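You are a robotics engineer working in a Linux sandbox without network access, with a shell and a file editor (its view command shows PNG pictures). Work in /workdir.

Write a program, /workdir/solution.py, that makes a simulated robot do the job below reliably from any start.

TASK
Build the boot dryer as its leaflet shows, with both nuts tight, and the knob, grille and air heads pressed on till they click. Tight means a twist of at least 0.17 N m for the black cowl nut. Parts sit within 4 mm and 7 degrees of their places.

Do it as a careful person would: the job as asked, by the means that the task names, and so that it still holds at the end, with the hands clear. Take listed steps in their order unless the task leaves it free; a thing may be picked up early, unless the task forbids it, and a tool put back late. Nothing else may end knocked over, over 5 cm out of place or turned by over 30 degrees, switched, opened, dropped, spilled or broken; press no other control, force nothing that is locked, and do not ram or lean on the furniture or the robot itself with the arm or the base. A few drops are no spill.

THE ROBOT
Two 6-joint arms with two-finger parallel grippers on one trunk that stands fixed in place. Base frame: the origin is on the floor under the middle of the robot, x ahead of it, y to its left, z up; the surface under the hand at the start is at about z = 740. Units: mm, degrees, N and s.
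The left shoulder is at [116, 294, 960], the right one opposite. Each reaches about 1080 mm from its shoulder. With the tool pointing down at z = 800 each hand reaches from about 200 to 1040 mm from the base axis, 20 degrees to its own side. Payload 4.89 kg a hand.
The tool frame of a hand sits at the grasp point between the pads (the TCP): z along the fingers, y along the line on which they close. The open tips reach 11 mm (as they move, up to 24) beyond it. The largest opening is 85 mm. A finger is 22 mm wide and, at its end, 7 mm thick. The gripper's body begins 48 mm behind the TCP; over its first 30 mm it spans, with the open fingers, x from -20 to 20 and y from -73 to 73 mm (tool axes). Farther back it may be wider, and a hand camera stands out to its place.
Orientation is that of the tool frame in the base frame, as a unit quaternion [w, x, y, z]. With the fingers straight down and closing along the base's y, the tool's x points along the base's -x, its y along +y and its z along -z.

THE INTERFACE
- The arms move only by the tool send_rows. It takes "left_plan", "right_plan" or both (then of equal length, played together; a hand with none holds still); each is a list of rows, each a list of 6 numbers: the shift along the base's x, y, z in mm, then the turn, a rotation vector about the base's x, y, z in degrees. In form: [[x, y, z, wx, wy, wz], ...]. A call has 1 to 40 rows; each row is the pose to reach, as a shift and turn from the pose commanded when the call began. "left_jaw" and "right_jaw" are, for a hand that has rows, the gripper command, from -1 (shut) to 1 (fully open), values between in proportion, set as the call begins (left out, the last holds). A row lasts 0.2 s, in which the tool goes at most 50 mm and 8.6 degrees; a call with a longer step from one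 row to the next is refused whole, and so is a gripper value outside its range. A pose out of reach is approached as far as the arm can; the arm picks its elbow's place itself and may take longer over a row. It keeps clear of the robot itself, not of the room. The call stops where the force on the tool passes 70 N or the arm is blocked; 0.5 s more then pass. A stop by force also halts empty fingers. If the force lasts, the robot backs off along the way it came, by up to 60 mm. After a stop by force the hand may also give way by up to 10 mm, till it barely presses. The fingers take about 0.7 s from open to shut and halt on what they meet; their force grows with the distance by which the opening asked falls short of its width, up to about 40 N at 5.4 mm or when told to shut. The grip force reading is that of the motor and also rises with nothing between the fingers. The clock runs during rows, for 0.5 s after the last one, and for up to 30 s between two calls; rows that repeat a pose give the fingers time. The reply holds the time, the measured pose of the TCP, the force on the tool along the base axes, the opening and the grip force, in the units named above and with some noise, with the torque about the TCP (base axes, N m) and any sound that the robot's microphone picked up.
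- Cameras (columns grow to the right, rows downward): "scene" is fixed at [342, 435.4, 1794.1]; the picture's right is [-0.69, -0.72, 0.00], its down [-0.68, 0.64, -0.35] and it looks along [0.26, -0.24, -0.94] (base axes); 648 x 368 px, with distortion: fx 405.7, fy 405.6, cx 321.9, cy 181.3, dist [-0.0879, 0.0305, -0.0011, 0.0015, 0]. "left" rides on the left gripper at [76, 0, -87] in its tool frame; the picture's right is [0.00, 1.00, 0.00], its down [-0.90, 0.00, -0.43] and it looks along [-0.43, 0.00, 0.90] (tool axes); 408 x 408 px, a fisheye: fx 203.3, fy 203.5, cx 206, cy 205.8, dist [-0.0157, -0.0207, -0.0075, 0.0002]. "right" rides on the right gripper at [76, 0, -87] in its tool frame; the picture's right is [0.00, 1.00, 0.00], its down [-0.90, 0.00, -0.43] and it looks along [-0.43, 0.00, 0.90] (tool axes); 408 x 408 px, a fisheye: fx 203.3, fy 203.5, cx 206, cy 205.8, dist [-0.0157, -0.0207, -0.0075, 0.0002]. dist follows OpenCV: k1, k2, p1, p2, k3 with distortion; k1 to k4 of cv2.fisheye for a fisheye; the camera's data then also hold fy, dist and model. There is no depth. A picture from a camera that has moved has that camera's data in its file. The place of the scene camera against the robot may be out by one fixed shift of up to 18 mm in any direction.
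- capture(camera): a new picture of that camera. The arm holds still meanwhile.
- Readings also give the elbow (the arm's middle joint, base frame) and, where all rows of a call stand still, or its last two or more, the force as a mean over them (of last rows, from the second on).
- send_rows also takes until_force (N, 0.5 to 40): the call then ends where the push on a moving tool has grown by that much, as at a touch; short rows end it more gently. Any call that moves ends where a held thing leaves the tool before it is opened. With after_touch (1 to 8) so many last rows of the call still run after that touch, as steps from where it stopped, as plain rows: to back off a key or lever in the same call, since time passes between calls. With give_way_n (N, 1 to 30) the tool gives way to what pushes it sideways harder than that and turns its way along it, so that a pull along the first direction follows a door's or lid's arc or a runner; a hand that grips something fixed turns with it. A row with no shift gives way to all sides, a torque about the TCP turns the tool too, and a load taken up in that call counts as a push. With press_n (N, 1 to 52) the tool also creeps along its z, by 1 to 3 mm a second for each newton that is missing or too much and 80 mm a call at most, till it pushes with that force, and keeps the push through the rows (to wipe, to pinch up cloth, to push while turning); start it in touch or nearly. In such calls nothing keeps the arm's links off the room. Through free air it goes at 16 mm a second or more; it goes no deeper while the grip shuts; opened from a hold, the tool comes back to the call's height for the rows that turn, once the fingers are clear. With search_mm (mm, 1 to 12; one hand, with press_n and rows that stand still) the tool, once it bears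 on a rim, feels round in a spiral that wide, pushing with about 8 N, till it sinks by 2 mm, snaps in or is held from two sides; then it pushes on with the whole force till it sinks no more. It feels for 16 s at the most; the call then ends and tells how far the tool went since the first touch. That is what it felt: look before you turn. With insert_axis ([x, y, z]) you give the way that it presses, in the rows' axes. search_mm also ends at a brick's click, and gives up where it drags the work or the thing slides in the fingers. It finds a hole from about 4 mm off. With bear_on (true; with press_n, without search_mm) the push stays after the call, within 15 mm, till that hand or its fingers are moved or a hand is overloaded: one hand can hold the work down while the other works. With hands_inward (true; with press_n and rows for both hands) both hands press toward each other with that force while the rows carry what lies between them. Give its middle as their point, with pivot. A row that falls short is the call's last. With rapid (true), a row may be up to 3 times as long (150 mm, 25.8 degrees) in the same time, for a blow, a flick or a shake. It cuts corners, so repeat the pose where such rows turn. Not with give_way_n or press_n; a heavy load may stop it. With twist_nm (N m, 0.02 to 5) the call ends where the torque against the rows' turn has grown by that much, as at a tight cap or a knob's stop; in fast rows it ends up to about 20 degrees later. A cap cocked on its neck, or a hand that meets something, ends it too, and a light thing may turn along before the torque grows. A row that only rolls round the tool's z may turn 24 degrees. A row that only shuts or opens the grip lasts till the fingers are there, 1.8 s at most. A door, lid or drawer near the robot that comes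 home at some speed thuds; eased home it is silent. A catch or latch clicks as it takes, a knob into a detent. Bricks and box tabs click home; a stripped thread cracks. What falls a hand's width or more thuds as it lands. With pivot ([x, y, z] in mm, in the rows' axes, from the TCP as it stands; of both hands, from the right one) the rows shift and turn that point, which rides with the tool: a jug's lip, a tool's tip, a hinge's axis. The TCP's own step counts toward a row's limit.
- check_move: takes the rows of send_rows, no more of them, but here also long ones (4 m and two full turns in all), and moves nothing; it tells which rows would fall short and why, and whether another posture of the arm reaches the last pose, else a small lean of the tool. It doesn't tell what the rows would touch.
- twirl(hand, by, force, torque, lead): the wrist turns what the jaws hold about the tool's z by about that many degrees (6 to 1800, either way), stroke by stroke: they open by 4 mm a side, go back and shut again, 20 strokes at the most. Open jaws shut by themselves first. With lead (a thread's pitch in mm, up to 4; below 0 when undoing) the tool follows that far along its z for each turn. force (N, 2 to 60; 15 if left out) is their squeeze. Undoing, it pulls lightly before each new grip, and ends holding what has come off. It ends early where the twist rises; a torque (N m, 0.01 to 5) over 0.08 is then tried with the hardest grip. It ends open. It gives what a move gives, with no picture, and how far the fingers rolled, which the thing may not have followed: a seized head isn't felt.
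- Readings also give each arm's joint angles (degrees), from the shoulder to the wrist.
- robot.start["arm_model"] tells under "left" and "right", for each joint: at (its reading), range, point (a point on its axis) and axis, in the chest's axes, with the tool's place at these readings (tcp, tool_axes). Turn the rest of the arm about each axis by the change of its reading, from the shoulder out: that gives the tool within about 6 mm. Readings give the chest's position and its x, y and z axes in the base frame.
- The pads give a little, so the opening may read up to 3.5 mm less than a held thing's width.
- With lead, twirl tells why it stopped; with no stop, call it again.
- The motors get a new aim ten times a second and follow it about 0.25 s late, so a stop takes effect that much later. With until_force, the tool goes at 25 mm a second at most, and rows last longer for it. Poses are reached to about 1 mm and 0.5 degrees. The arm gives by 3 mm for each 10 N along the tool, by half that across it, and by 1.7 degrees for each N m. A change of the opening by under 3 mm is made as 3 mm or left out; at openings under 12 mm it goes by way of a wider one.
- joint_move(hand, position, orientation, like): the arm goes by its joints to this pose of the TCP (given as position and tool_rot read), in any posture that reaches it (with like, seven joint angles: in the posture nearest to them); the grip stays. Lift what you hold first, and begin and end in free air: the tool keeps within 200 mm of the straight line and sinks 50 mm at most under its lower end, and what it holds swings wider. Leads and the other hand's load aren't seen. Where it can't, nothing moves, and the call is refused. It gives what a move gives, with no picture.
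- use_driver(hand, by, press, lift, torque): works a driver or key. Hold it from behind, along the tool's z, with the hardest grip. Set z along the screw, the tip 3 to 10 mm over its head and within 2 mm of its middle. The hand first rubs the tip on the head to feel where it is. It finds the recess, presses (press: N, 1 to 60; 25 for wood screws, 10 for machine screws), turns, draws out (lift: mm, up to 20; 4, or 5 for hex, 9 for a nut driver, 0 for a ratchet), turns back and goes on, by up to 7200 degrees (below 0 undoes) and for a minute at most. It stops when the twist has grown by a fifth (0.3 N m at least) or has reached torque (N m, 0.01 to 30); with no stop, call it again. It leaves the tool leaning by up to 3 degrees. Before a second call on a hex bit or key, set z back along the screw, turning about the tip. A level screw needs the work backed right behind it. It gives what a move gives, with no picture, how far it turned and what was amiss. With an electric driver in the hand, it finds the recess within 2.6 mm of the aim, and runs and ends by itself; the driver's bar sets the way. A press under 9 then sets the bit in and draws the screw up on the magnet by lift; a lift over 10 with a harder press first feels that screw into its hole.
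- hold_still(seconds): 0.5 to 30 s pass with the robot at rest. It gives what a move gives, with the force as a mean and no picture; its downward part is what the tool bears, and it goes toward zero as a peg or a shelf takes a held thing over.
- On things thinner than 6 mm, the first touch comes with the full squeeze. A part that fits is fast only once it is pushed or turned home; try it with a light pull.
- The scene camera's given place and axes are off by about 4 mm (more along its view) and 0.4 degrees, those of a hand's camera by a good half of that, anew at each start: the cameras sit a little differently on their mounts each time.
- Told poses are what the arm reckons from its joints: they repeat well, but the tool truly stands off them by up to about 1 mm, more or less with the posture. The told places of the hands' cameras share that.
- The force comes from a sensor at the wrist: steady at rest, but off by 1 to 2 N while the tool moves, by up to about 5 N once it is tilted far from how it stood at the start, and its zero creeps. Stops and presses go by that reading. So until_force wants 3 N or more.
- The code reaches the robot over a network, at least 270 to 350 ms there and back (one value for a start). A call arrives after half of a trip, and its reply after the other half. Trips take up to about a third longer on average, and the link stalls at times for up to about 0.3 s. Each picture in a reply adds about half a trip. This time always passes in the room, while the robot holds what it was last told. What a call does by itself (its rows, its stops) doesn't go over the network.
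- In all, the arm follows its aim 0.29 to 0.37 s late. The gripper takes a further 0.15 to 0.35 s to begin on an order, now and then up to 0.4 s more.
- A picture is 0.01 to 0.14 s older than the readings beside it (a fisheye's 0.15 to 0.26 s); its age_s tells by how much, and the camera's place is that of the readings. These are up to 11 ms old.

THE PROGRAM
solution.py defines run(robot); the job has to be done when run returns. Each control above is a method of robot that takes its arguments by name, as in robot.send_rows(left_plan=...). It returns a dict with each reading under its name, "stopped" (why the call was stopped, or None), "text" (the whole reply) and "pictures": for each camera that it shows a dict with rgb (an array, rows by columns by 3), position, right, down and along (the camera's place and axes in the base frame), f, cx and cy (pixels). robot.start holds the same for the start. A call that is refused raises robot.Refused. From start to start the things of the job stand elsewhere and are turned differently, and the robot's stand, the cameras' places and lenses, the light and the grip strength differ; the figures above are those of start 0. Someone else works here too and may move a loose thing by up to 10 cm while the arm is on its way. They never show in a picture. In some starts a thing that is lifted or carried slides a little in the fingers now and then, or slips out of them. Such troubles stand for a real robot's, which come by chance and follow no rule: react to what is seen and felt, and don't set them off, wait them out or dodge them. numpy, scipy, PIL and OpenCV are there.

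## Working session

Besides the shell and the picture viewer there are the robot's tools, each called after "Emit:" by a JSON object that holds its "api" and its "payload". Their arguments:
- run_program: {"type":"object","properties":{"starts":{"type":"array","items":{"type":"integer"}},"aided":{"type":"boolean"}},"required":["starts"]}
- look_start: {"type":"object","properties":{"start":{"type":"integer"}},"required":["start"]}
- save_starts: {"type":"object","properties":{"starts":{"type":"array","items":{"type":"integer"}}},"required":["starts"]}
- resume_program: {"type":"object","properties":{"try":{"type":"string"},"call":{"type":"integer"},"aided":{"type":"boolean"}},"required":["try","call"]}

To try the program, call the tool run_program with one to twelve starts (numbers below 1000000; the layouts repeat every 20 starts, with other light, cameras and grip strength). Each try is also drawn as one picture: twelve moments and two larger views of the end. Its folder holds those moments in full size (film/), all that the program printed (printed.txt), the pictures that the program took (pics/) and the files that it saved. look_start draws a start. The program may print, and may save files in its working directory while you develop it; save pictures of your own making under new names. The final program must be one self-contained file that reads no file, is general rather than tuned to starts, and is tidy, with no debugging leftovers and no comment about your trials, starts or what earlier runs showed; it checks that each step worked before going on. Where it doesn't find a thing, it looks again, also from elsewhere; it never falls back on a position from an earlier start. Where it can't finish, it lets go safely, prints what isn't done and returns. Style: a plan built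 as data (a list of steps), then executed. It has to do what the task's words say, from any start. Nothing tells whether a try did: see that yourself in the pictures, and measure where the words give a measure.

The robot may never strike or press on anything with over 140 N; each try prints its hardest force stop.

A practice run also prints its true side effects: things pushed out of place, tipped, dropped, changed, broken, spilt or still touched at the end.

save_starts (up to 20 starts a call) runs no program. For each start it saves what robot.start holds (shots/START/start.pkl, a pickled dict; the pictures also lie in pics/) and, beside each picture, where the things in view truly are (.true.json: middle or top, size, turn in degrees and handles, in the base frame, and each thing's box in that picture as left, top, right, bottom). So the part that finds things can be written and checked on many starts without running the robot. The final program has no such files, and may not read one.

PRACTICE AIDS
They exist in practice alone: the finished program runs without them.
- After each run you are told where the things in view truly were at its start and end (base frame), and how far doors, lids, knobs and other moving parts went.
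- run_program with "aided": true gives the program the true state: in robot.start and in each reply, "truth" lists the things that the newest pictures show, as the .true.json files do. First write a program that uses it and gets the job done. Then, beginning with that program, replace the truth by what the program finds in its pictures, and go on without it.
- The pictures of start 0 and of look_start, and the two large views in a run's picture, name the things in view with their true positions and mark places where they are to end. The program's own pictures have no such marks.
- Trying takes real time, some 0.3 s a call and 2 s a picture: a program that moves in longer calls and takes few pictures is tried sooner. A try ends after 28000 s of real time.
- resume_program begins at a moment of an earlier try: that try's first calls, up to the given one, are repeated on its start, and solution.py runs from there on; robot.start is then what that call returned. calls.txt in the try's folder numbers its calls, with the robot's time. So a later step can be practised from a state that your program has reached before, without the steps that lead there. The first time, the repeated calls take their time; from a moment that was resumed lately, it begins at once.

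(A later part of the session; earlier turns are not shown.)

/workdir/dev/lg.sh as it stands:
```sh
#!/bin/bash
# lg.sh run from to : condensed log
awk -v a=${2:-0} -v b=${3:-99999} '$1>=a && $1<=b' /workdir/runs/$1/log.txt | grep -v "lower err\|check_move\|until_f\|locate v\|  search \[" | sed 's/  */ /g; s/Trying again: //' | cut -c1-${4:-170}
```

```bash
cd /workdir && cat src/60_bench.py src/70_planner.py
```

```text
# ------------------------------------------------------------------ what is known of the table

CELL = 4.0
FLOORS = (TABLE, TABLE + DECK)


def disc(radius):
    n = int(radius + 1)
    weights = np.clip(radius + 0.5 - np.hypot(*np.mgrid[-n:n + 1, -n:n + 1]), 0, 1)
    return weights / weights.sum()


def blobs(layer, radius, count):
    """The cells round which a layer is high within this radius and low beyond it, the clearest first."""
    inner, outer = (cv2.filter2D(layer, -1, disc(r), borderType=cv2.BORDER_REPLICATE) for r in (radius, radius + 4))
    share = (radius / (radius + 4)) ** 2
    score = inner - 0.7 * (outer - share * inner) / (1 - share)
    cells = np.argwhere((score == ndimage.maximum_filter(score, 5)) & (score > 0.2))
    return cells[np.argsort(-score[tuple(cells.T)])][:count]


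def nearest(views, point, blinds, count=5):
    """The closest views that show this point."""
    point = point[None]
    showing = [v for v in views if v.shows(point, v.project(point), blinds)[0]]
    return sorted(showing, key=lambda v: math.dist(v.eye, point[0]))[:count]


def evidence(part, views, blinds):
    """How much speaks for a part, less what speaks against it, and its match; each view may be a little off."""
    lines = part.kind.lines
    scores, shown = np.array([match([v], lines, fit([v], lines, part.frame, (1, 1, 1, 0, 0, 0), (3, 1.5), blinds), blinds)
                              for v in views]).T
    return (scores - 0.5) @ shown, scores @ shown / shown.sum()


def find_base(views, around, span):
    dark = np.r_[border(70, 135, DECK, 6), grid((-20, 20), np.linspace(-100, 100, 6), DECK)]
    xs, ys = (c + np.arange(-span, span, CELL) for c in around[:2])
    frame, contrast = find_pattern(views, dark, border(92, 157, DECK, 8), xs, ys, range(-45, 46, 3))
    return frame if contrast > 0.4 else None


class Bench:
    """The table with its edges and walls, the things that stay where they are, and the kit's parts."""

    def __init__(self, base):
        self.base = base
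        self.xs = self.ys = self.front = None
        self.walls, self.leaflet, self.clutter, self.parts, self.held = [], [], [], [], []
        self.first_views, self.first_blinds, self.barred = [], [], []

    def base_solids(self):
        return [Solid(self.base, (-80, -145, 0), (80, 145, DECK)),
                *(post(self.base, 20.5, DECK, 83, p) for p in SOCKETS),
                *(post(self.base, 2.8, DECK, 77, p) for p in (SHAFT, SPINDLE, *STUDS))]

    def blinds(self, *but):
        return self.base_solids() + self.leaflet + [s for p in self.parts if p not in but for s in p.solids()]

    def solids(self, *but):
        return self.blinds(*but) + self.clutter

    def loose(self, kind=None):
        return [p for p in self.parts if not p.step and kind in (None, p.kind)]

    def missing(self, kind):
        return kind.count - sum(p.kind is kind for p in self.parts + self.held)

    def lacking(self):
        return [kind for kind in KINDS for _ in range(self.missing(kind))]

    def seat(self, step):
        return self.base @ standing(*step.at, step.height, 90)

    def fitted(self, step):
        return next((p for p in self.parts if p.step is step), None)

    def fitted_near(self, step, distance):
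        place = self.seat(step).origin[:2]
        return [p for p in self.parts if p.step and math.dist(p.frame.origin[:2], place) < distance]

    def follow_base(self, view, blinds):
        """Fits the base anew, with all that sits on it."""
        def score(frame):
            return match([view], BASE_LINES[:1], frame, blinds)[0]

        base = fit([view], BASE_LINES, self.base, (1, 1, 0, 0, 0, 0.3), (3, 2, 1.5), blinds)
        if score(base) < 0.8:
            other = find_base([view], self.base.origin, 130) or self.base
            other = fit([view], BASE_LINES[:1], other, (20, 20, 0, 0, 0, 5), (10, 6, 4))
            other = fit([view], BASE_LINES, other, (20, 20, 0, 0, 0, 5))
            if score(other) > score(base) + 0.1:
                base = other
        if score(base) < 0.55:
            raise Trouble("the base is not seen where it was")
        for part in self.parts:
            if part.step:
                part.frame = base @ self.base.inverse() @ part.frame
        self.base = base

    def measure_base(self, views, learner):
        """Places the base exactly, and with it the learner's camera on its mount."""
        base = find_base(views, self.base.origin, 60) or self.base
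        base = fit(views, BASE_LINES[:1], base, (20, 20, 0, 0, 0, 5), (10, 6, 4))
        self.base = fit(views, BASE_LINES, base, (20, 20, 1, 0, 0, 5), (4, 3, 2, 1.5, 1.5), learner=learner)
        if match(views, BASE_LINES[:1], self.base)[0] < 0.5:
            raise Trouble("the base is not seen clearly")

    def measure_room(self, views):
        """Finds the leaflet, the table's front edge and the walls at its back and left."""
        x, y = self.base.origin[:2]
        frame, contrast = find_pattern(views, LEAFLET_DARK.round(), LEAFLET_LIGHT.round(), x + np.arange(90, 400, CELL),
                                       y + np.arange(-300, 300, CELL), range(-30, 31, 2))
        if contrast < 0.55:
            raise Trouble("the leaflet is not seen clearly")
        frame = fit(views, LEAFLET_LINES, frame, (20, 20, 0, 0, 0, 5), blinds=self.base_solids())
        self.leaflet = [Solid(frame @ SHEET, (-3, -214, -170), (325, 214, 2))]
        xs, ys = x + np.arange(-500, 560, CELL), y + np.arange(-540, 640, CELL)
        light = mosaic(views, "light", xs, ys, TABLE, blinds=self.blinds())
        light = np.ma.masked_less(light, 0.05)
        along = np.ma.median(light[:, ys < y + 380], 1).filled(1)
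        across = np.ma.median(light[np.abs(xs - x) < 240], 0).filled(1)
        front = xs[np.argmax(np.gradient(along) * (xs < x - 100))]
        back = xs[np.argmax((ndimage.grey_closing(along, 15) - along) * (np.abs(xs - frame.origin[0] - 260) < 70))] - 10
        left = ys[np.argmax((ndimage.grey_closing(across, 9) - across) * (ys > y + 200))]
        self.xs, self.ys, self.front = xs[(xs > front - 24) & (xs < back)], ys[ys < left], front
        self.walls = [Solid(HERE, (back, -2000, 0), (3000, 2000, 3000)), Solid(HERE, (-1000, left, 0), (3000, 3000, 3000)),
                      Solid(HERE, (x + 100, -2000, 0), (3000, ys[0], TABLE + 290))]

    def measure_clutter(self, views):
        """Marks whatever else lies on the table as low obstacles, and keeps the views to tell changes by."""
        blinds = self.blinds()
        self.first_views, self.first_blinds = views, blinds
        marked = mosaic(views, "marked", self.xs, self.ys, TABLE + 12, blinds=blinds) > 0.6
        points = np.stack(np.meshgrid(self.xs, self.ys, [TABLE + 12], indexing="ij"), -1)[:, :, 0]
        for solid in blinds + self.walls:
            marked &= solid.distance(points) > 22
        marked[self.xs < self.front + 8] = False
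        labels, _ = ndimage.label(ndimage.binary_opening(marked, np.ones((3, 3))))
        self.clutter = [Solid(HERE, (self.xs[i.start] - 6, self.ys[j.start] - 6, TABLE),
                              (self.xs[i.stop - 1] + 6, self.ys[j.stop - 1] + 6, TABLE + 32))
                        for i, j in ndimage.find_objects(labels)]

    def measure(self, part, views, reaches=(3, 2, 1.5)):
        """Fits a part as it rests: its new frame, how well that matches, and how much of it is shown."""
        kind, blinds = part.kind, self.blinds(part)
        views = nearest(views, part.middle, ())
        slack = (8, 8, 0, 0, 0, 8 * bool(kind.arms or abs(part.axis[2]) < 0.99))
        frame = fit(views, kind.lines, part.frame, slack, reaches, blinds, Frame(part.middle))
        return (frame, *match(views, kind.lines, frame, blinds))

    def overlaps(self, part):
        points = placed(part.frame, np.array(beads((0, 0, 3), (0, 0, part.kind.height - 3), 0, 4)))
        return clearance(points, self.blinds()) < min(3, part.kind.radius / 2)

    def find(self, kind, views):
        """Looks for the missing parts of a kind, standing on the table."""
        blinds = self.blinds()
        layer = mosaic(views, kind.look, self.xs, self.ys, TABLE + kind.height - 3 * (kind in (HEAD, WHEEL)), blinds=blinds)
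        doubtful = []
        for i, j in blobs(layer, kind.patch / CELL, self.missing(kind) + 8):
            frames = [standing(self.xs[i] + dx, self.ys[j] + dy, TABLE, yaw) for dx, dy, yaw in kind.tries]
            close = nearest(views, frames[0].out([0, 0, kind.height + 2]), blinds)
            frames = heapq.nlargest(3, frames, key=lambda f: match(close[:2], kind.lines, f, blinds, 2.5)[0])
            frame, score, shown = max((self.measure(Part(kind, f), close) for f in frames), key=lambda m: m[1])
            part = Part(kind, frame)
            if score > 0.8 and shown > 0.15 and not self.overlaps(part):
                self.parts.append(part)
            elif score > 0.55 and shown > 0.15:
                doubtful.append((score, part))
            if not self.missing(kind):
                return
        for _, part in sorted(doubtful, key=lambda d: -d[0]):
            if self.missing(kind) and not self.overlaps(part):
                self.parts.append(part)

    def glimpses(self, kind, view, floor):
        """Rays to the largest patches of a kind's sign over a floor that are new, and no known thing."""
        xs, ys = (np.arange(a[0], a[-1], 2) for a in (self.xs, self.ys))
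        if floor > TABLE:
            xs, ys = (c + np.arange(-span, span, 2) for c, span in zip(self.base.origin, (100, 165)))
        layer = mosaic([view], kind.sign, xs, ys, floor + 1, -1, self.blinds())
        first = [v for v in self.first_views if math.dist(v.eye, view.eye) < 15]
        old = mosaic(first, kind.sign, xs, ys, floor + 1, 0, self.first_blinds)
        labels, _ = ndimage.label((layer - ndimage.maximum_filter(old, 5) > 0.5) & (ndimage.minimum_filter(layer, 5) > -0.5))
        areas = 4 * np.bincount(labels.ravel())
        most = 10 * kind.radius * max(kind.height, 2 * kind.radius)
        for n in [n for n in np.argsort(-areas) if n and 30 < areas[n] < most][:8]:
            i, j = np.nonzero(labels == n)
            yield unit(np.array([xs[i].mean(), ys[j].mean(), floor + 1]) - view.eye)

    def likeliest(self, guesses, views, slack):
        """Fits the most promising guesses at how a part lies, and returns the one for which most speaks."""
        blinds = self.blinds()

        def fitted(p):
            return Part(p.kind, fit(views, p.kind.lines, p.frame, slack, (8, 5, 3, 2, 1.5), blinds, Frame(p.mark)))

        guesses = heapq.nlargest(10, guesses, key=lambda p: match(views, p.kind.lines, p.frame, blinds, 4)[0])
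        best = max(map(fitted, guesses), key=lambda p: evidence(p, views, blinds))
        return max((best, fitted(best.reversed())), key=lambda p: evidence(p, views, blinds))

    def suspects(self, kind, view):
        """What may be a missing part, however it rests on the table or the base, the likeliest first."""
        found = []
        for floor in FLOORS:
            rests = [resting(kind.marked_at(UP, axes), standing(0, 0, floor), slope)
                     for slope in (0, 90, 180) for axes in kind.attitudes([slope])]
            for ray in self.glimpses(kind, view, floor):
                guesses = [kind.marked_at(view.eye + ray * (p.mark - view.eye)[2] / ray[2], p.frame.axes) for p in rests]
                part = self.likeliest(guesses, [view], (8, 8, 0, 0, 0, 10))
                found.append((match([view], kind.lines, part.frame, self.blinds())[0], part))
        return [part for score, part in sorted(found, key=lambda f: -f[0])
                if score > 0.45 and all(s.distance(part.mark) > 0 for s in self.solids())]

    def identify(self, suspect, views):
        """Adds the missing part that close views show at a suspect's place, if they show one."""
        gram, sums = 0.01 * np.eye(3), 0.01 * suspect.mark
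        for view in views:
            rays = [ray for floor in FLOORS for ray in self.glimpses(suspect.kind, view, floor)]
            ray = max(rays, key=lambda r: r @ (suspect.mark - view.eye), default=UP)
            if np.linalg.norm(np.cross(ray, suspect.mark - view.eye)) < 40:
                across = np.eye(3) - np.outer(ray, ray)
                gram, sums = gram + across, sums + across @ view.eye
        parts, blinds = [], self.blinds()
        for kind in (k for k in KINDS if k.sign == suspect.kind.sign and self.missing(k)):
            guesses = [kind.marked_at(spot, axes) for spot in (suspect.mark, np.linalg.solve(gram, sums))
                       for axes in (suspect.frame.axes, *kind.attitudes(range(0, 181, 30)))]
            parts.append(self.likeliest(guesses, views, (8, 8, 8, 15, 15, 15)))
        (_, score), part = max(((evidence(p, views, blinds), p) for p in parts), key=lambda e: e[0])
        for floor in FLOORS:
            rest = resting(part, standing(*part.middle[:2], floor), 90 * round(part.frame.tilt / 90))
            rest.frame = self.measure(rest, views)[0]
            if math.dist(rest.middle, part.middle) < 6 and evidence(rest, views, blinds)[1] > score - 0.08:
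                part = rest
        if score > 0.62 and not self.overlaps(part):
            self.parts.append(part.reversed() if part.kind.reversible and part.frame.tilt > 90 else part)

    def follow(self, view):
        """Follows the loose parts that a view shows, and forgets those that are gone."""
        for part in self.loose():
            frame, score, shown = self.measure(part, [view])
            if shown > 0.3 and score < 0.6:
                frame, score, shown = self.measure(part, [view], (8, 5, 3, 2, 1.5))
            if shown > 0.3 and score < 0.35:
                self.parts.remove(part)
            elif shown > 0.3 and score > 0.5:
                part.frame = frame

    def room(self, arm, poses, gap, margin, but=(), hold=None):
        """By how much the arm, with what it holds, clears the walls and, beyond a margin, all things in these poses."""
        if any(math.dist(hub_of(poses[0]), hub_of(p)) < 50 for p in self.barred):
            return -1e3
        hand = hand_balls(round(gap))
        if hold:
            hand = np.r_[hand, hold.balls()]
        balls, angles = [], None
        for p in poses:
            angles = arm.solve(p, angles)
            if angles is None:
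                return -1e3
            balls += [placed(tool_frame(p), hand), arm.link_balls(angles) + (0, 0, 0, 6)]
        balls = np.concatenate(balls)
        if (balls[:, 2] - balls[:, 3]).min() < TABLE + 1:
            return -1e3
        return min(clearance(balls, self.solids(*but)) - margin, clearance(balls, self.walls))


# ------------------------------------------------------------------ choosing grasps, places and ways

AMPLE = 7.0
YAWS = np.arange(-255, 256, 15)
TILTS = np.arange(-60, 61, 7.5)
ROLLS = (-10, 10, -20, 20, -27, 27)
HANDY, STEEPEST = 45, 62
PLAY, DRAG = 12.0, 30.0


def ranked(options, room):
    """Yields those of the (cost, pose) options that have room: the cheapest and roomiest first."""
    queue = sorted((cost, n, False, p) for n, (cost, p) in enumerate(options))
    while queue:
        cost, n, checked, p = heapq.heappop(queue)
        if checked:
            yield p
        elif (spare := room(p)) > 0:
            heapq.heappush(queue, (cost + max(0, AMPLE - spare), n, True, p))


def exists(poses):
    return next(poses, None) is not None


def slant(part, p):
    """How far the hand in this pose would lean if the part in it were upright."""
    return angle_between(part.axis, -attitude(p)[:, 2])


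def opening(part, p):
    return min(85, part.width(attitude(p)[:, 1]) + PLAY)


def grasp_pose(part, along, yaw, tilt, roll=0, aside=0):
    """The pose in which the pads meet the part's axis, with the finger tips short of any side it may rest on."""
    tool = attitude(pose((0, 0, 0), yaw, tilt)) @ rot([roll, 0, 0])
    width = part.width(tool[:, 1])
    reach = tip_reach(width)
    position = part.frame.out([0, 0, along]) + tool @ (aside, 0, 8 - reach)
    behind = unit(-tool[:, 2] * (1, 1, 0))
    for way in (UP, behind) if tilt and part.frame.tilt > 45 else (UP,):
        margin = max(2.5, along - 8) if way @ part.axis > 0.7 and not roll else 2.5
        x, y, z = way @ tool
        tips = position @ way - 11 * abs(x) - (width + PLAY + 14) / 2 * abs(y) + reach * z
        position = position + way * max(0, part.hindmost(way) + margin - tips)
    return pose_of(position, tool, yaw)


def grips(part, lean):
    """Ways to take hold of a part: a cost, and the arguments of grasp_pose. A wide lean allows odd ones too."""
    kind, slope, odd = part.kind, part.frame.tilt, lean > HANDY
    usual = kind.tips + 8
    if 45 < slope < 135:
        heading = math.degrees(math.atan2(part.axis[1], part.axis[0]))
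        holds = [(0, usual, 0, 0)]
        if odd:
            holds += [(3, along, 0, 0) for along in np.arange(min(8, kind.height / 2), kind.height - 4, 11)]
            holds += [(8 + abs(aside), kind.height / 2, 90, aside) for aside in (0, -5, 5) if kind.height < 70]
        for cost, along, across, aside in holds:
            for yaw in heading + across + np.arange(-360, 361, 180):
                yield from ((cost + 0.05 * abs(tilt), along, yaw, tilt, 0, aside) for tilt in TILTS)
    else:
        along = usual if slope < 90 else kind.height - usual
        oddities = [(0, -5), (0, 5)] + [(roll, 0) for roll in ROLLS if kind.height > 30]
        for yaw in YAWS + part.frame.yaw * bool(kind.arms):
            askew = abs(wrap(yaw - part.frame.yaw, 180)) * bool(kind.arms)
            for tilt in TILTS:
                for roll, aside in [(0, 0), *oddities] if odd and abs(tilt) < 20 else [(0, 0)]:
                    yield 1.5 * abs(roll) + abs(aside) + 0.05 * askew, along, yaw, tilt, roll, aside


def grasps(bench, arm, part, lean, but=()):
    """The poses in which to take a part, such that the hand leans no more than this when it is upright."""
    options = []
    for cost, *grip in grips(part, lean):
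        p = grasp_pose(part, *grip)
        if abs(p[3]) < 270 and slant(part, p) <= lean + 1:
            options.append((cost + 0.25 * slant(part, p) + 0.003 * abs(p[3] - arm.pose[3]), p))
    return ranked(options, lambda p: bench.room(arm, [p, raised(p, 90)], opening(part, p), 0.5, (part, *but)) - 2)


def in_the_way(bench, arm, part):
    """The loose parts that keep the hand from taking this one."""
    loose = bench.loose()
    for p in islice(grasps(bench, arm, part, 180, loose), 3):
        for other in loose:
            rest = [q for q in loose if q is not other]
            if other is not part and bench.room(arm, [p, raised(p, 90)], opening(part, p), 0.5, rest) < 2:
                yield other


def way_out(bench, part):
    """The level direction in which a part gains the most room; one that lies can only roll."""
    def room(way):
        balls = part.balls() + np.r_[45 * way, 0]
        return min(clearance(balls, bench.solids(part) + bench.walls), balls[:, 0].min() - bench.front)

    if 45 < part.frame.tilt < 135:
        return max((side * unit(np.cross(UP, part.axis)) for side in (-1, 1)), key=room)
    return max((spin(yaw)[0] for yaw in range(0, 360, 45)), key=room)


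def touches(bench, arm, part, way):
    """The poses in which the tip of the shut fingers rests on a part, free to drag it this way."""
    top = np.r_[part.middle[:2], -part.hindmost(-UP)]
    heading, options = math.degrees(math.atan2(way[1], way[0])), []
    for yaw in heading + np.arange(-360, 361, 90):
        for tilt in TILTS if abs(yaw) < 270 else ():
            tool = attitude(pose(top, yaw, tilt))
            lowest = tool @ (-11 * np.sign(round(tool[2, 0], 2)), 0, tip_reach(0))
            options += [(0.2 * abs(tilt) + 0.4 * ahead + 3 * abs(way @ tool[:, 1]), pose(top + ahead * way - lowest, yaw, tilt))
                        for ahead in (-8, -4, 0, 4, 7)]
    return ranked(options, lambda p: bench.room(arm, [p, p + np.r_[DRAG * way, 0, 0, 0], raised(p, 90)], 0, 0.5, (part,)) - 1)


def clamped(part, tool, gap):
    """A part in the frame of the tool that grips it: midway between the pads and square to them."""
    held = Part(part.kind, tool.inverse() @ part.frame)
    if abs(held.axis[1]) > 0.7:
        pinch, axis = held.middle, held.axis * (0, 1, 0)
    else:
        pinch, axis = held.frame.out(held.frame.into([0, 0, tip_reach(gap) - 8]) * UP), held.axis * (1, 0, 1)
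    turn = rot(np.degrees(np.cross(held.axis, unit(axis))))
    return Part(part.kind, Frame(pinch * (1, 0, 1), turn) @ Frame(held.frame.origin - pinch, held.frame.axes))


def holding(load, frame, yaw_near):
    """The hand's pose that brings the part it holds into this frame."""
    tool = frame @ load.frame.inverse()
    return pose_of(tool.origin, tool.axes, yaw_near)


def laying(load, p, place, slope=0):
    """The pose near p in which the hand lays its part on a place, with the part's axis at this slope."""
    frame = resting(Part(load.kind, tool_frame(p) @ load.frame), place, slope).frame
    return holding(load, frame, p[3])


def seating(load, p, seat):
    """The pose near p in which the hand holds its part on a seat; one with arms goes lengthwise."""
    if not load.kind.arms:
        return laying(load, p, seat)
    yaw = (seat.inverse() @ tool_frame(p) @ load.frame).yaw
    return holding(load, seat @ standing(0, 0, 0, 180 * round(yaw / 180)), p[3])


def roomy(bench, arm, poses, but=()):
    """Those of the poses in which the hand can open and draw back, the best first."""
    return ranked([(0.003 * abs(p[3] - arm.pose[3]), p) for p in poses],
                  lambda p: bench.room(arm, [p, raised(p, 80)], min(85, arm.gap + PLAY), 0.5, but) - 2)


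def seatings(bench, arm, step):
    yaws = range(-270, 271, 90) if step.kind.arms else YAWS
    poses = [seating(arm.load, pose((0, 0, 0), yaw), bench.seat(step)) for yaw in yaws]
    return roomy(bench, arm, poses, bench.fitted_near(step, 70))


def free_places(bench, arm, radius, shunned):
    """Places on the table within easy reach, this far from all else and off the shunned parts; the freest first."""
    points = grid(bench.xs[::8], bench.ys[::8], TABLE + 10)
    away, out = (np.linalg.norm(points[:, :2] - c[:2], axis=1) for c in (bench.base.origin, arm.pivots[0]))
    free = np.min([s.distance(points) for s in bench.solids()]
                  + [points[:, 0] - bench.front, bench.ys[-1] - 100 - points[:, 1]], 0)
    free[(away > 400) | (out < 320) | (out > 860)] = 0
    for part in shunned:
        free[np.linalg.norm(points - part.middle, axis=1) < 250] = 0
    order = np.argsort(0.02 * away - np.minimum(free, 120))[:30]
    return [standing(*points[n, :2]) for n in order if free[n] > radius]


def parkings(bench, arm, shunned):
    """Poses in which to leave the held part on the table: as upright as may be, and handy to take again."""
    load, kind = arm.load, arm.load.kind
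    for slope in (0, 90, 180):
        if abs(180 - load.frame.tilt - slope) < STEEPEST:
            for place in free_places(bench, arm, kind.radius + 10, shunned):
                for p in roomy(bench, arm, [laying(load, pose((0, 0, 0), yaw), place, slope) for yaw in YAWS[::2]]):
                    laid = Part(kind, tool_frame(p) @ load.frame)
                    if (clearance(laid.balls(), bench.solids()) > 8 and laid.hindmost(np.eye(3)[0]) > bench.front
                            and exists(grasps(bench, arm, laid, max(0, slope - HANDY)))):
                        yield p
                        break


def ascent(arm, p, z, hub):
    """The way from a pose up to a height; where the arm cannot go straight up, it draws in toward the hub."""
    top = at_height(p, z)
    if arm.solve(top) is not None:
        return [top]
    way = []
    for tries in (between(top, p, 15, 1), between(top, np.r_[hub, p[3:]], 30, 1)):
        way += islice((q for q in tries if arm.solve(q) is not None), 1)
    return way or [top]


def routes(bench, arm, goal, gap, lowest):
    """Ways up and across to above a pose, the lowest first."""
    lowest = max(arm.pose[2], lowest)
    for z in np.arange(lowest, max(lowest + 1, TABLE + 480), 20):
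        hub = bench.base.out((-40, 0, z - TABLE))
        up, down = ascent(arm, arm.pose, z, hub), ascent(arm, goal, z, hub)[::-1]
        a, b = up[-1], down[0]
        for middle in ([], [np.r_[a[:3], b[3:]]], [np.r_[b[:3], a[3:]]], [np.r_[hub, a[3:]], np.r_[hub, b[3:]]]):
            way = up + middle + down
            poses = way[:1] + [p for u, v in zip(way, way[1:]) for p in between(u, v, 25, 12)]
            if bench.room(arm, poses, gap, 17, hold=arm.load) > -2:
                yield way
```

```bash
cd /workdir && cat src/80_builder.py src/90_plan.py
```

```text
# ------------------------------------------------------------------ doing the job

PARKED = pose((380, -600, 1080))
HOVER = 50.0
TIGHT = 0.17
LOOKOUTS = [pose((520, y, 1060)) for y in (200, 350, 0)]
OVER_BASE = [(0, -60, 210, -90, 0), (10, 0, 200, 0, 0), (0, 60, 210, 90, 0)]
OVER_TABLE = [(-70, 220, 270, 0, 0), (80, 220, 270, 0, -20), (80, 0, 270, 0, -20), (80, -180, 270, 0, -20),
              (-70, -200, 270, 0, 0), (-70, 0, 270, 0, 0)]


class Builder:
    """Carries out steps with the left arm, while the right one keeps out of the way."""

    def __init__(self, robot):
        self.arm, self.other = Arm(robot, "left"), Arm(robot, "right")
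        self.overviews = [View(robot.start["pictures"][a.side], a) for a in (self.arm, self.other)]
        self.bench, self.stations, self.lost = None, [], 0

    # -- looking

    def tour(self, poses):
        """Pictures from those of these poses, all high over the table, that the arm can reach."""
        arm = self.arm
        return [arm.look() for p in poses if arm.solve(p) is not None and arm.reaches(p) and arm.move(p, settle=2)]

    def survey(self, attempt):
        """Finds the base, the room and the parts; each further attempt looks from other places."""
        self.other.move(PARKED)
        if attempt:
            self.overviews = self.tour(raised(p, 15 * attempt) for p in LOOKOUTS)
        base = find_base(self.overviews, (600, 150), 400)
        if base is None:
            raise Trouble("the base is not in sight")
        self.stations = [pose(base.origin + (x, y, z + 15 * attempt), yaw, tilt) for x, y, z, yaw, tilt in OVER_TABLE + OVER_BASE]
        views = self.tour(self.stations)
        self.bench = bench = Bench(base)
        bench.measure_base(views, self.arm)
        bench.measure_room(views)
        for kind in KINDS:
            bench.find(kind, views)
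        self.search()
        bench.measure_clutter(views)

    def look_from(self, poses, gap=85):
        """A picture from the first of these poses that has room and can be reached."""
        arm = self.arm
        arm.go(self.travel((p for p in poses if self.bench.room(arm, [p], gap, 12) > 0), gap), settle=2)
        return arm.look()

    def search(self):
        """Looks over the table from one place after another, till no part is missing."""
        bench = self.bench
        for station in sorted(self.stations, key=lambda p: math.dist(p[:2], self.arm.pose[:2])):
            if not bench.lacking():
                break
            with suppress(Trouble):
                view = self.look_from(raised(station, z) for z in (0, 50, 100))
                bench.follow(view)
                for kind in dict.fromkeys(bench.lacking()):
                    for suspect in bench.suspects(kind, view)[:2]:
                        if bench.missing(kind):
                            self.examine(suspect, view)
        self.lost = len(bench.lacking())

    def examine(self, suspect, view):
        """Looks closely at what may be a missing part, from three sides."""
        bench, views = self.bench, [view]
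        top = np.r_[suspect.middle[:2], suspect.hindmost(UP) + max(suspect.kind.height, 2 * suspect.kind.radius)]
        inward = unit((bench.base.origin - top) * (1, 1, 0))
        bench.parts.append(suspect)
        for side in (-110, 0, 110):
            with suppress(Trouble):
                views.append(self.look_from(pose(top + z * UP + back * inward, side + turn, tilt)
                                            for z, back in ((45, 0), (60, 60), (110, 0), (130, 90), (200, 0))
                                            for tilt in (-25, 0) for turn in (0, 30, -30)))
        bench.parts.remove(suspect)
        if len(views) > 1:
            bench.identify(suspect, views[1:] if len(views) > 2 else views)

    def refresh(self, view):
        """Follows the loose parts in a view; tells whether the hand could stay where it is."""
        self.bench.follow(view)
        if len(self.bench.lacking()) <= self.lost:
            return True
        self.search()
        return False

    def measure_load(self, view):
        """Finds how the part lies between the fingers, where it may have slid or turned."""
        arm, kind = self.arm, self.arm.load.kind
        lines, known = kind.lines_in_hand or kind.lines, arm.carried().frame
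        pads = Frame(view.tool.out([0, 0, tip_reach(arm.gap) - 8]), view.tool.axes)
        aslant = angle_between(unit(view.eye - pads.origin), UP) > 20
        slides = [(-drop * UP @ pads.axes, (0, 0, 0)) for drop in range(0, min(kind.height, 25) if aslant else 1, 4)]
        slides += [((0, 0, 0), (0, turn, 0)) for turn in (-12, -6, 6, 12)]
        slides += [((0, 0, 0), (0, 0, turn)) for turn in (-10, -5, 5, 10) if kind.arms]
        best = 0.45
        for n, (shift, turn) in enumerate(slides):
            frame = pads @ Frame(np.array(shift, float), rot(turn)) @ pads.inverse() @ known
            frame = fit([view], lines, frame, (1, 0.3, 2, 0.3, 2, 3 * bool(kind.arms)), (5, 3, 2, 1.5), pivot=pads)
            score = match([view], lines, frame)[0] - 0.08 * bool(n)
            if score > best:
                best, arm.load.frame = score, view.tool.inverse() @ frame

    def locate(self, step, view):
        """The place of a step's part, as this very view shows it."""
        bench = self.bench
        held = self.arm.carried().solids() if self.arm.load else []
        before = bench.seat(step)
        bench.follow_base(view, held + [s for p in bench.parts for s in p.solids()])
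        seat = bench.seat(step)
        if math.dist(seat.origin, before.origin) > 12:
            raise Trouble("the base has been moved")
        for tube in bench.fitted_near(step, 20):
            if tube.kind in (SHORT_TUBE, LONG_TUBE) and step.kind is HEAD:
                rise = step.height - tube.step.height
                frame = fit([view], tube.kind.lines, seat @ standing(0, 0, -rise), (0.2, 0.2, 0, 1, 1, 0),
                            blinds=held + bench.blinds(*bench.fitted_near(step, 20)))
                return frame @ standing(0, 0, rise)
        return seat

    # -- moving and handling

    def travel(self, goals, gap=None, above=0.0):
        """Goes over the first of the goals that there is a way to, at least so far above it; returns that goal."""
        arm, bench = self.arm, self.bench
        tops = [-p.hindmost(-UP) for p in bench.loose()] + [TABLE + kind.height for kind in bench.lacking()]
        lowest = 0 if arm.load else 50 + max(tops, default=TABLE)
        for goal in islice(goals, 6):
            for way in islice(routes(bench, arm, goal, max(gap or 0, arm.gap), max(lowest, goal[2] + above)), 2):
                if arm.reaches(*way, goal):
                    if gap and way[0][2] > arm.pose[2] + 5:
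                        arm.go(way.pop(0))
                    arm.go(*way, gap=gap, settle=2)
                    return goal
            bench.barred.append(goal)
        raise Trouble("there is no free way")

    def approach(self, part, poses, gap):
        """Brings the hand over a part, and returns the pose to go down to, or None if things are found changed."""
        arm, bench = self.arm, self.bench
        goal = self.travel(poses, gap, 110)
        for last in (False, True):
            before = Part(part.kind, part.frame)
            if not self.refresh(arm.look()) or part not in bench.parts:
                return None
            tool = part.frame @ before.frame.inverse() @ tool_frame(goal)
            goal = pose_of(tool.origin, tool.axes, goal[3])
            if math.dist(before.middle, part.middle) > 8 or bench.room(arm, [goal], gap, 0, (part,)) < 0:
                return None
            if not last:
                arm.go(at_height(goal, arm.pose[2] - 10), raised(goal, 60), settle=2)
        return goal

    def pick(self, part, lean):
        """Takes a part up, unless things are found changed on the way to it."""
        arm, bench, kind = self.arm, self.bench, part.kind
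        first = next(grasps(bench, arm, part, lean))
        gap = opening(part, first)
        grasp = self.approach(part, (p for p in grasps(bench, arm, part, lean) if opening(part, p) == gap), gap)
        if grasp is None:
            return
        bench.parts.remove(part)
        arm.lower(raised(grasp, 52), grasp, force=5, step=5)
        if arm.pose[2] < grasp[2] + 3:
            arm.grip(0)
        if abs(arm.gap - part.width(attitude(grasp)[:, 1])) > 3.5:
            bench.barred.append(grasp)
            raise Trouble(f"the fingers did not get hold of the {kind.name}")
        arm.load, arm.grasped = clamped(part, tool_frame(arm.pose), arm.gap), arm.gap
        bench.held = [arm.load]

    def nudge(self, part):
        """Drags a part a little way out of a tight place, with the tip of the shut fingers."""
        arm, bench = self.arm, self.bench
        way = way_out(bench, part)
        touch = self.approach(part, touches(bench, arm, part, way), 0)
        if touch is None:
            return
        arm.lower(raised(touch, 52), raised(touch, 8), force=4, step=5)
        arm.lower(raised(touch, -4), force=4, step=1.5)
        if abs(arm.pose[2] - touch[2]) > 5:
            bench.barred.append(touch)
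            raise Trouble(f"the finger tips did not get onto the {part.kind.name}")
        arm.move(arm.pose + np.r_[DRAG * way, 0, 0, 0], step=3, press_n=4, insert_axis=[0, 0, -1])
        arm.go(raised(arm.pose, 60))
        part.frame = Frame(part.frame.origin + DRAG / 2 * way, part.frame.axes)

    def hover(self, goals, above):
        """Carries the part to above the first goal that can be reached, and looks at it there."""
        arm = self.arm
        goal = self.travel(goals, above=above)
        if arm.pose[2] > goal[2] + above + 5:
            arm.go(raised(goal, above), settle=2)
        view = arm.look()
        self.measure_load(view)
        return view

    def release(self, part):
        """Opens the hand, and notes where the part now is."""
        arm = self.arm
        arm.grip(arm.gap + PLAY)
        arm.load, self.bench.held = None, []
        self.bench.parts.append(part)

    def put_down(self, shunned=()):
        """Leaves the held part on a free place of the table, away from the shunned parts."""
        arm = self.arm
        self.hover(parkings(self.bench, arm, shunned), 30)
        part = arm.carried()
        place, slope = standing(*part.middle[:2]), 90 * round(part.frame.tilt / 90)
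        goal = laying(arm.load, arm.pose, place, slope)
        arm.go(raised(goal, 12))
        arm.lower(raised(goal, -5), force=4, step=2)
        self.release(resting(arm.carried(), place, slope))
        arm.go(raised(arm.pose, 70))

    def take(self, step):
        """Takes up one of the step's parts; where none is handy, does something that makes one handier."""
        arm, bench = self.arm, self.bench
        parts = bench.loose(step.kind)
        if not parts:
            raise Trouble(f"no {step.kind.name} is in sight")
        slants = {p: slant(p, g) for p in parts for g in islice(grasps(bench, arm, p, step.lean), 1)}
        if slants:
            return self.pick(min(slants, key=slants.get), step.lean)
        for part in chain(parts, (p for part in parts for p in in_the_way(bench, arm, part))):
            for lean in (HANDY, 90 + HANDY, 180):
                if exists(grasps(bench, arm, part, lean)):
                    self.pick(part, lean)
                    return self.put_down(() if part in parts else parts[:1]) if arm.load else None
        for part in parts:
            if exists(touches(bench, arm, part, way_out(bench, part))):
                return self.nudge(part)
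        bench.parts.remove(parts[0])
        raise Trouble(f"the {step.kind.name} is out of reach")

    def fetch(self, step):
        """Gets the step's part into the hand, held so that it can be put on."""
        arm = self.arm
        for _ in range(12):
            if not arm.load:
                self.take(step)
            elif (arm.load.kind is step.kind and 180 - arm.load.frame.tilt < step.lean + 5
                  and exists(seatings(self.bench, arm, step))):
                return
            else:
                self.put_down()
        raise Trouble(f"the {step.kind.name} could not be taken")

    # -- assembling

    def insert(self, step):
        """Puts the held part on its place and lets go of it there."""
        arm, bench = self.arm, self.bench
        seat = self.locate(step, self.hover(seatings(bench, arm, step), step.depth + HOVER))
        goal = seating(arm.load, arm.pose, seat)
        on = goal[2] + step.short + max(3, 0.4 * (step.depth - step.short))
        arm.heard = ""
        arm.go(raised(goal, step.depth + 12))
        arm.go(raised(goal, step.depth + 5), step=3)
        arm.lower(raised(goal, step.depth + 3), raised(goal, step.short - 4), force=6, step=2.5)
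        if arm.pose[2] > on:
            arm.lower(raised(goal, step.short - 5), force=12, step=1.5)
        if arm.pose[2] > on:
            arm.move(arm.pose, press_n=8, search_mm=4, insert_axis=[0, 0, -1])
            arm.check_load()
        if arm.pose[2] > on:
            raise Trouble(f"the {step.kind.name} did not go on")
        if step.fasten == "click":
            arm.lower(raised(goal, -8), force=28, step=1.5)
        self.release(Part(step.kind, bench.seat(step), step, "snap" in arm.heard))

    def sighting(self, step, view):
        """How well a view bears out the step's part on its place, and how far above it the part stands."""
        bench, lines = self.bench, step.kind.lines_on_base or step.kind.lines
        seat, blinds = self.locate(step, view), bench.blinds(*bench.fitted_near(step, 20))
        frames = [fit([view], lines, seat @ standing(0, 0, z), (0.1, 0.1, 3, 0, 0, 0), blinds=blinds)
                  for z in {0, step.short}]
        return max((match([view], lines, f, blinds)[0], seat.into(f.origin)[2]) for f in frames)

    def inspect(self, step):
        """Looks whether the part sits on its place, if need be from another side too."""
        arm, bench, kind = self.arm, self.bench, step.kind
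        top = bench.seat(step).out([0, 0, kind.height + 65])
        for again in (False, True):
            if again or math.dist(arm.pose[:2], top[:2]) > 30:
                view = self.look_from((pose(top, arm.pose[3] + turn) for turn in (60, -60, 120, -120)), kind.opening)
            else:
                arm.go(at_height(arm.pose, top[2]), gap=kind.opening, settle=2)
                view = arm.look()
            score, height = self.sighting(step, view)
            if score > 0.4 and height < 4.5 + step.short * bool(step.fasten):
                self.refresh(view)
                return
        if not bench.fitted(step).clicked:
            bench.parts.remove(bench.fitted(step))
            raise Trouble(f"the {kind.name} is not seen on its place")

    def tighten(self, step):
        """Spins the nut down its stud till it withstands more than the twist asked for."""
        arm, bench = self.arm, self.bench
        goal = self.travel(grasps(bench, arm, bench.fitted(step), 0, bench.fitted_near(step, 70)), above=40)
        arm.go(raised(goal, 30), gap=NUT.opening)
        arm.lower(raised(goal, 24), raised(goal, step.short), force=5, step=3)
        for _ in range(6):
            arm.note(arm.ask("twirl", hand=arm.side, by=1800, lead=1.0, torque=0.25))
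            if arm.stopped:
                arm.grip(0)
                yaw, held = arm.pose[3], abs(arm.gap - 2 * NUT.radius) < 3.5
                arm.move(*(arm.pose - (0, 0, 0, turn, 0, 0) for turn in range(1, 16)), twist_nm=TIGHT + 0.03)
                tight = held and "torque grew" in str(arm.stopped) and yaw - arm.pose[3] < 10
                arm.grip(NUT.opening)
                if tight:
                    return
                if not held:
                    break
        raise Trouble("the cowl nut did not get tight")

    def press(self, step):
        """Presses on the top of a part with the shut fingers till it clicks, or is felt to be home."""
        arm = self.arm
        top = pose(self.bench.seat(step).out([0, 0, step.kind.height + tip_reach(0)]), arm.pose[3])
        arm.go(raised(top, 20), gap=0)
        arm.heard = ""
        for force in (36, 40):
            arm.lower(raised(top, step.short + 4), raised(top, -15), force=force, step=1.5)
            arm.go(raised(top, 12))
            if "snap" in arm.heard:
                return
        arm.lower(raised(top, -6), force=4, step=1)
        if abs(arm.pose[2] - top[2]) > 2:
            raise Trouble(f"the {step.kind.name} did not click")

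    def install(self, step):
        """Takes a step from wherever it stands to its checked end."""
        if not self.bench.fitted(step):
            self.fetch(step)
            self.insert(step)
        self.inspect(step)
        if step.fasten == "screw":
            self.tighten(step)
        if step.fasten == "click" and not self.bench.fitted(step).clicked:
            self.press(step)

    def recover(self, step, regrasp):
        """Gets the hand into free air after a trouble, and finds out how things stand."""
        arm, bench = self.arm, self.bench
        if arm.load and not arm.holds:
            if arm.load.kind is step.kind and math.dist(arm.carried().frame.origin[:2], bench.seat(step).origin[:2]) < 6:
                bench.parts.append(Part(step.kind, bench.seat(step), step))
            arm.load, bench.held = None, []
        self.back_off()
        if arm.load and regrasp:
            self.put_down()
            bench.parts.pop()
        if not arm.load:
            self.search()

    def back_off(self):
        """Opens fingers that hold no load, and lifts the hand."""
        arm = self.arm
        if not arm.load and 5 < arm.gap < 70:
            arm.grip(arm.gap + PLAY)
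        arm.move(at_height(arm.pose, max(arm.pose[2], min(arm.pose[2] + 60, TABLE + 320))))

    def attempt(self, step, attempt):
        if attempt % 3 == 0:
            self.bench.barred.clear()
        if attempt:
            self.recover(step, attempt % 2 == 0)
        self.install(step)

    def finish(self):
        """Sets down whatever the hand still holds, and takes the hand clear of the work."""
        arm = self.arm
        with suppress(Trouble):
            if arm.holds:
                self.put_down()
        with suppress(Trouble):
            if arm.holds:
                arm.lower(at_height(arm.pose, TABLE), force=4, step=4)
        arm.load = None
        with suppress(Trouble):
            self.back_off()
            if self.bench and self.bench.walls:
                arm.go(self.travel([arm.home]))


# ------------------------------------------------------------------ the plan

PLAN = [
    Step(KNOB, SHAFT, 57, depth=13, short=8, fasten="click"),
    Step(WHEEL, SPINDLE, 57, depth=20),
    Step(COWL, SPINDLE, 55, depth=22),
    *(Step(NUT, stud, 61, depth=16, short=6, fasten="screw") for stud in STUDS),
    Step(FILTER, SPINDLE, 78, depth=11, short=3),
    Step(GRILLE, SPINDLE, 81, depth=8, short=2, fasten="click"),
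    *(Step(CARTRIDGE, socket, 55, depth=28) for socket in SOCKETS),
    *(Step(SHORT_TUBE, socket, 61, depth=36) for socket in SOCKETS[:2]),
    *(Step(LONG_TUBE, socket, 61, depth=36) for socket in SOCKETS[2:]),
    *(Step(HEAD, socket, 137, depth=14, short=9, fasten="click") for socket in SOCKETS[:2]),
    *(Step(HEAD, socket, 187, depth=14, short=9, fasten="click") for socket in SOCKETS[2:]),
]


def persist(action, attempts=8):
    """Tries an action till it succeeds; the last trouble is passed on."""
    for attempt in range(attempts):
        try:
            return action(attempt)
        except Trouble as trouble:
            if attempt == attempts - 1:
                raise
            print(f"Trying again: {trouble}.")


def run(robot):
    builder, steps = Builder(robot), list(PLAN)
    try:
        persist(builder.survey)
        while steps:
            persist(partial(builder.attempt, steps[0]))
            steps.pop(0)
    except Trouble as trouble:
        print(f"Stopped: {trouble}.")
    finally:
        builder.finish()
        print("Not done: " + ", ".join(step.kind.name for step in steps) if steps else "The boot dryer is built.")
```

```bash
cd /workdir && cat dev/layer.py && cat dev/hD.py && dev/lg.sh 019_start126 0 200 | head -70
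```

```text
# ================= DEV LAYER
import pickle, time as _time, traceback
_S = {'n': 0, 'truth': [], 't': 0, 'calls': 0}
np.set_printoptions(suppress=True, precision=1, linewidth=200)
_print = print
def _p(*a):
    with open('log.txt', 'a') as f: _print('%6.0f #%d' % (_S['t'], _S['calls']), *a, file=f)
def print(*a): _p('PRINT', *a); _print('%.0f' % _S['t'], *a)
class _Robot:
    def __init__(s, r): s.r = r; s.start = r.start; s.Refused = r.Refused
    def __getattr__(s, name):
        f = getattr(s.r, name)
        def g(**k):
            _S['calls'] += 1
            rep = f(**k); _S['t'] = rep.get('time', _S['t'])
            if rep.get('truth'): _S['truth'] = rep['truth']
            if name == 'capture': _S['rep'] = rep
            o = {a: b for a, b in k.items() if 'plan' not in a and 'jaw' not in a and a != 'camera'}
            if name not in ('capture', 'check_move') and (o or rep.get('stopped') or rep.get('heard')):
                sd = 'right' if 'right_plan' in k else 'left'
                _p('   ', name.replace('send_rows', ''), ' '.join('%s=%s' % (a[:7], b) for a, b in o.items()), 'z', rep[sd + '_position'][2], 'F', rep[sd + '_wrist_force'], 'Mz', rep[sd + '_moment'][2], 'gap', rep[sd + '_finger_gap'], '|', str(rep.get('stopped'))[:90].split(';')[0].replace('the force on the tool changed by as much as was asked','touch'), '|', rep.get('heard'),
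                   {a: b for a, b in rep.items() if not a.startswith(('left', 'right', 'chest', 'stopped')) and a not in ('time', 'text', 'pictures', 'stopped', 'heard', 'truth') and 'so far' not in a} or '')
            if name == 'check_move' and 'would fall short' in rep['text']: _p('    check_move:', rep['text'][:200].replace('\n', ' '))
            return rep
        return g
_look = Arm.look
def _look2(a):
    v = _look(a); rep = _S['rep']; v.n = _S['n']; _S['n'] += 1
    b = _S['builder'].bench; b = b if b and b.walls else None
    pickle.dump({'side': a.side, 'pic': rep['pictures'][a.side], 'read': {k: x for k, x in a.reply.items() if k not in ('pictures', 'truth')}, 'truth': rep.get('truth'), 'mount': a.mount, 'call': _S['calls'],
                 'load': a.load and (a.load.kind.name, a.load.frame.origin, a.load.frame.axes),
                 'base': b and (b.base.origin, b.base.axes), 'parts': b and [(p.kind.name, p.frame.origin, p.frame.axes, p.step and PLAN.index(p.step)) for p in b.parts]}, open('v%03d.pkl' % v.n, 'wb'))
    return v
Arm.look = _look2
def _true(part):
    T = [t for t in _S['truth'] if t['name'].endswith(part.kind.name)]
    if not T: return ''
    t = min(T, key=lambda t: math.dist(t['centre'], part.middle))
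    return 'true %s t%s' % (np.array(t['centre']) - part.middle, t.get('tilt'))
def _wrap(cls, name, before=None, after=None):
    if not hasattr(cls, name): return
    f = getattr(cls, name)
    def g(s, *a, **k):
        x = before(s, *a, **k) if before else None
        r = f(s, *a, **k)
        if after: after(s, x, r, *a, **k)
        return r
    setattr(cls, name, g)
_match = match
def match(*a, **k):
    _S['m'] = _match(*a, **k); return _S['m']
_m = lambda: 'm %.2f/%.2f' % _S['m']
_wrap(Builder, '__init__', lambda s, r: _S.update(builder=s))
_wrap(Builder, 'survey', None, lambda s, x, r, *a: _p('survey', s.bench.base.origin, round(s.bench.base.yaw, 1), 'mount', s.arm.mount.round(2), 'missing', [k.name for k in KINDS if s.bench.missing(k)]))
_wrap(Builder, 'install', lambda s, st: _p('STEP', PLAN.index(st), st.kind.name))
_wrap(Builder, 'search', lambda s, *a: s.bench.lacking() and (_p('  search', [k.name for k in s.bench.lacking()]) or 1), lambda s, x, r, *a: x and _p('  searched', [k.name for k in s.bench.lacking()]))
_wrap(Builder, 'put_down', lambda s, *a: _p('  put down', s.arm.load.kind.name), lambda s, x, r, *a: _p('  laid', s.bench.parts[-1].middle, 'slope %.0f' % s.bench.parts[-1].frame.tilt, 'hand', s.arm.pose))
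_wrap(Builder, 'pick', None, lambda s, x, r, part, lean: _p('  pick', bool(s.arm.load), part.kind.name, part.middle, 'tilt %.0f' % part.frame.tilt, 'hand', s.arm.pose, 'gap', s.arm.gap, _true(part)))
_wrap(Builder, 'nudge', lambda s, part: part.middle, lambda s, x, r, part: _p('  nudge', part.kind.name, x, '->', part.middle, 'hand', s.arm.pose, _true(part)))
def _ml(s, x, r, view):
    arm = s.arm; part = arm.carried(); pads = [0, 0, tip_reach(arm.gap) - 8]
    _p('  load v%d' % view.n, 'slid', arm.load.frame.out(x.into(pads)) - pads, 'turn', rotvec(arm.load.frame.axes @ x.axes.T), 'm %.2f' % match([view], part.kind.lines_in_hand or part.kind.lines, part.frame)[0], _true(part))
_wrap(Builder, 'measure_load', lambda s, view: s.arm.load.frame, _ml)
_wrap(Builder, 'locate', lambda s, step, view: s.bench.seat(step), lambda s, x, r, step, view: _p('  locate v%d' % view.n, r.origin - x.origin, 'tilt %.1f' % r.tilt, _m()))
_wrap(Builder, 'sighting', None, lambda s, x, r, step, view: _p('  inspect v%d %s score %.2f h %.1f' % (view.n, step.kind.name, *r), _true(s.bench.fitted(step))))
def _u0(b, *a): return {p: p.frame for p in b.parts}
def _u1(b, x, r, *a):
    v = a[-1][-1] if isinstance(a[-1], list) else a[-1]
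    for p in x:
        if p not in b.parts: _p('  GONE', 'v%d' % v.n, p.kind.name, x[p].origin, _true(p))
        elif math.dist(p.frame.origin, x[p].origin) > 5: _p('  JUMP', 'v%d' % v.n, p.kind.name, x[p].origin, p.frame.origin, _true(p))
    for p in b.parts:
        if p not in x: _p('  FOUND', 'v%d' % v.n, p.kind.name, p.middle, 'axis', (100 * p.axis).round(), 'tilt %.0f' % p.frame.tilt, 'm %.2f' % match(a[-1], p.kind.lines, p.frame, b.blinds(p))[0], _true(p))
_wrap(Bench, 'follow', _u0, _u1)
_wrap(Bench, 'identify', _u0, _u1)
_wrap(Builder, 'examine', lambda s, p, v: _p('  suspect v%d' % v.n, p.kind.name, p.middle, 'axis', (100 * p.axis).round(), 'm %.2f' % match([v], p.kind.lines, p.frame, s.bench.blinds())[0], _true(p)))
_run = run
def run(robot):
    try: _run(_Robot(robot))
    except Exception: print(traceback.format_exc())
    _p('END cpu %.0f' % _time.process_time())
_wrap(Arm, 'lower', lambda s, *w, **k: s.pose - w[-1], lambda s, x, r, *w, **k: _p('    lower err', x[:2], '->', (s.pose - w[-1])[:3]))
import random
_D = {'armed': False}
_travel = Builder.travel
def _travel2(B, goals, gap=None, above=0.0):
    arm = B.arm
    if not (_D['armed'] and arm.load): return _travel(B, goals, gap, above)
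    _D['armed'] = False; rnd = _D['rnd']
    goal = next(goals, None)
    if goal is None: raise Trouble('no goal')
    way = next(routes(B.bench, arm, goal, arm.gap, goal[2] + above))
    poses = [p for a, b in zip((arm.pose, *way), way) for p in between(a, b, 42, 7.5) + [b]]
    k = min(len(poses) - 1, rnd.randint(1, 8)); a = rnd.uniform(0, 6.28); t = rnd.uniform(2, 10) * (0.5 if arm.load.kind is LONG_TUBE else 1)
    arm.move(*[p for p in way if p[2] <= poses[k][2] and p is way[0]], poses[k])
    arm.move(poses[k] + (0, 0, 5, 0, t * math.cos(a), t * math.sin(a)))
    _p('  DROP', arm.load.kind.name, arm.carried().frame.origin, 'tilt %.0f' % t)
    arm.grip(arm.gap + 14); arm.move(raised(arm.pose, 1), settle=2); arm.move(raised(poses[k], 45)); arm.grip(0)
    arm.check_load()
Builder.travel = _travel2
def _tighten(B, step):
    arm, bench = B.arm, B.bench
    bench.fitted(step).frame = bench.seat(step)
Builder.tighten = _tighten
_take = Builder.take
def _take2(B, step):
    if _S['t'] > _D['until']: raise Trouble('time')
    for p in B.bench.loose(step.kind):
        if 45 < p.frame.tilt < 135 and _D['nudges'] > 0 and exists(touches(B.bench, B.arm, p, way_out(B.bench, p))):
            _D['nudges'] -= 1; return B.nudge(p)
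    return _take(B, step)
Builder.take = _take2
_approach = Builder.approach
def _approach2(B, part, *a):
    m = part.middle; r = _approach(B, part, *a)
    if math.dist(m, part.middle) > 3: _p('  shifted', part.kind.name, part.middle - m)
    return r
Builder.approach = _approach2
def _run(robot):
    B = Builder(robot); persist(B.survey); _D['rnd'] = random.Random(int(B.bench.base.origin[0] * 100))
    bad = []
    for step in PLAN:
        if any(s.at == step.at for s in bad) or (step.kind is NUT and any(s.kind is COWL for s in bad)): continue
        if step.kind is NUT and step.at == STUDS[1]: continue
        if _S['t'] > 2600: break
        _D['armed'] = True; _D['until'] = _S['t'] + 600; _D['nudges'] = 1 if PLAN.index(step) % 2 == 0 else 0
        try: persist(partial(B.attempt, step), 4)
        except Trouble as t:
            print('FAILED', PLAN.index(step), step.kind.name, t); bad.append(step)
            with suppress(Trouble): B.recover(step, True)
    B.finish()
 35 #28 survey [673.5 200.6 740. ] -0.1 mount [-0.3 0.4 -1.3 0.1 -0. 0. ] missing []
 35 #28 STEP 0 heat knob
 45 #31 GONE v9 cedar cartridge [763.7 391.5 740. ] true [ 0.3 -1.5 0. ] t0
 58 #40 suspect v11 cedar cartridge [764. 390.6 761. ] axis [ 0. -0. -100.] m 0.91 true [ 0. -0.6 0. ] t0
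 85 #54 FOUND v14 cedar cartridge [763.8 390.6 761. ] axis [ -0. 0. 100.] tilt 0 m 0.48 true [ 0.2 -0.6 0. ] t0
 85 #54 searched []
 85 #54 pick False heat knob [559. 421.3 749. ] tilt 0 hand [763.3 391.3 827.7 139.8 -0.1 0. ] gap 85.2 true [ 0. -0.3 0. ] t0
 91 #58 GONE v15 cedar cartridge [763.8 390.6 740. ] true [ 0.2 -0.6 0. ] t0
 104 #67 suspect v17 cedar cartridge [763.9 390.8 761. ] axis [ 0. -0. -100.] m 0.85 true [ 0.1 -0.8 0. ] t0
 131 #81 FOUND v20 cedar cartridge [763.7 391.4 761. ] axis [ 0. -0. 100.] tilt 0 m 0.49 true [ 0.3 -1.4 -0. ] t0
 131 #81 searched []
 131 #81 pick False heat knob [559.2 421.1 749. ] tilt 0 hand [763.8 391.4 827. 140.3 -0.1 -0.1] gap 85.2 true [-0.2 -0.1 0. ] t0
 137 #85 GONE v21 cedar cartridge [763.7 391.4 740. ] true [ 0.3 -1.4 -0. ] t0
 150 #94 suspect v23 cedar cartridge [763.7 390.6 761. ] axis [ 0. -0. -100.] m 0.91 true [ 0.3 -0.6 0. ] t0
 177 #108 FOUND v26 cedar cartridge [763.7 391.4 761. ] axis [ -0. 0. 100.] tilt 0 m 0.55 true [ 0.3 -1.4 0. ] t0
 177 #108 searched []
 177 #108 pick False heat knob [559.2 421.2 749. ] tilt 0 hand [763.7 390.6 826.6 139.9 -0.1 0. ] gap 84.7 true [-0.2 -0.2 0. ] t0
 183 #112 GONE v27 cedar cartridge [763.7 391.4 740. ] true [ 0.3 -1.4 0. ] t0
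 196 #121 suspect v29 cedar cartridge [763.8 390.7 761. ] axis [ 0. -0. -100.] m 0.93 true [ 0.2 -0.7 0. ] t0
```

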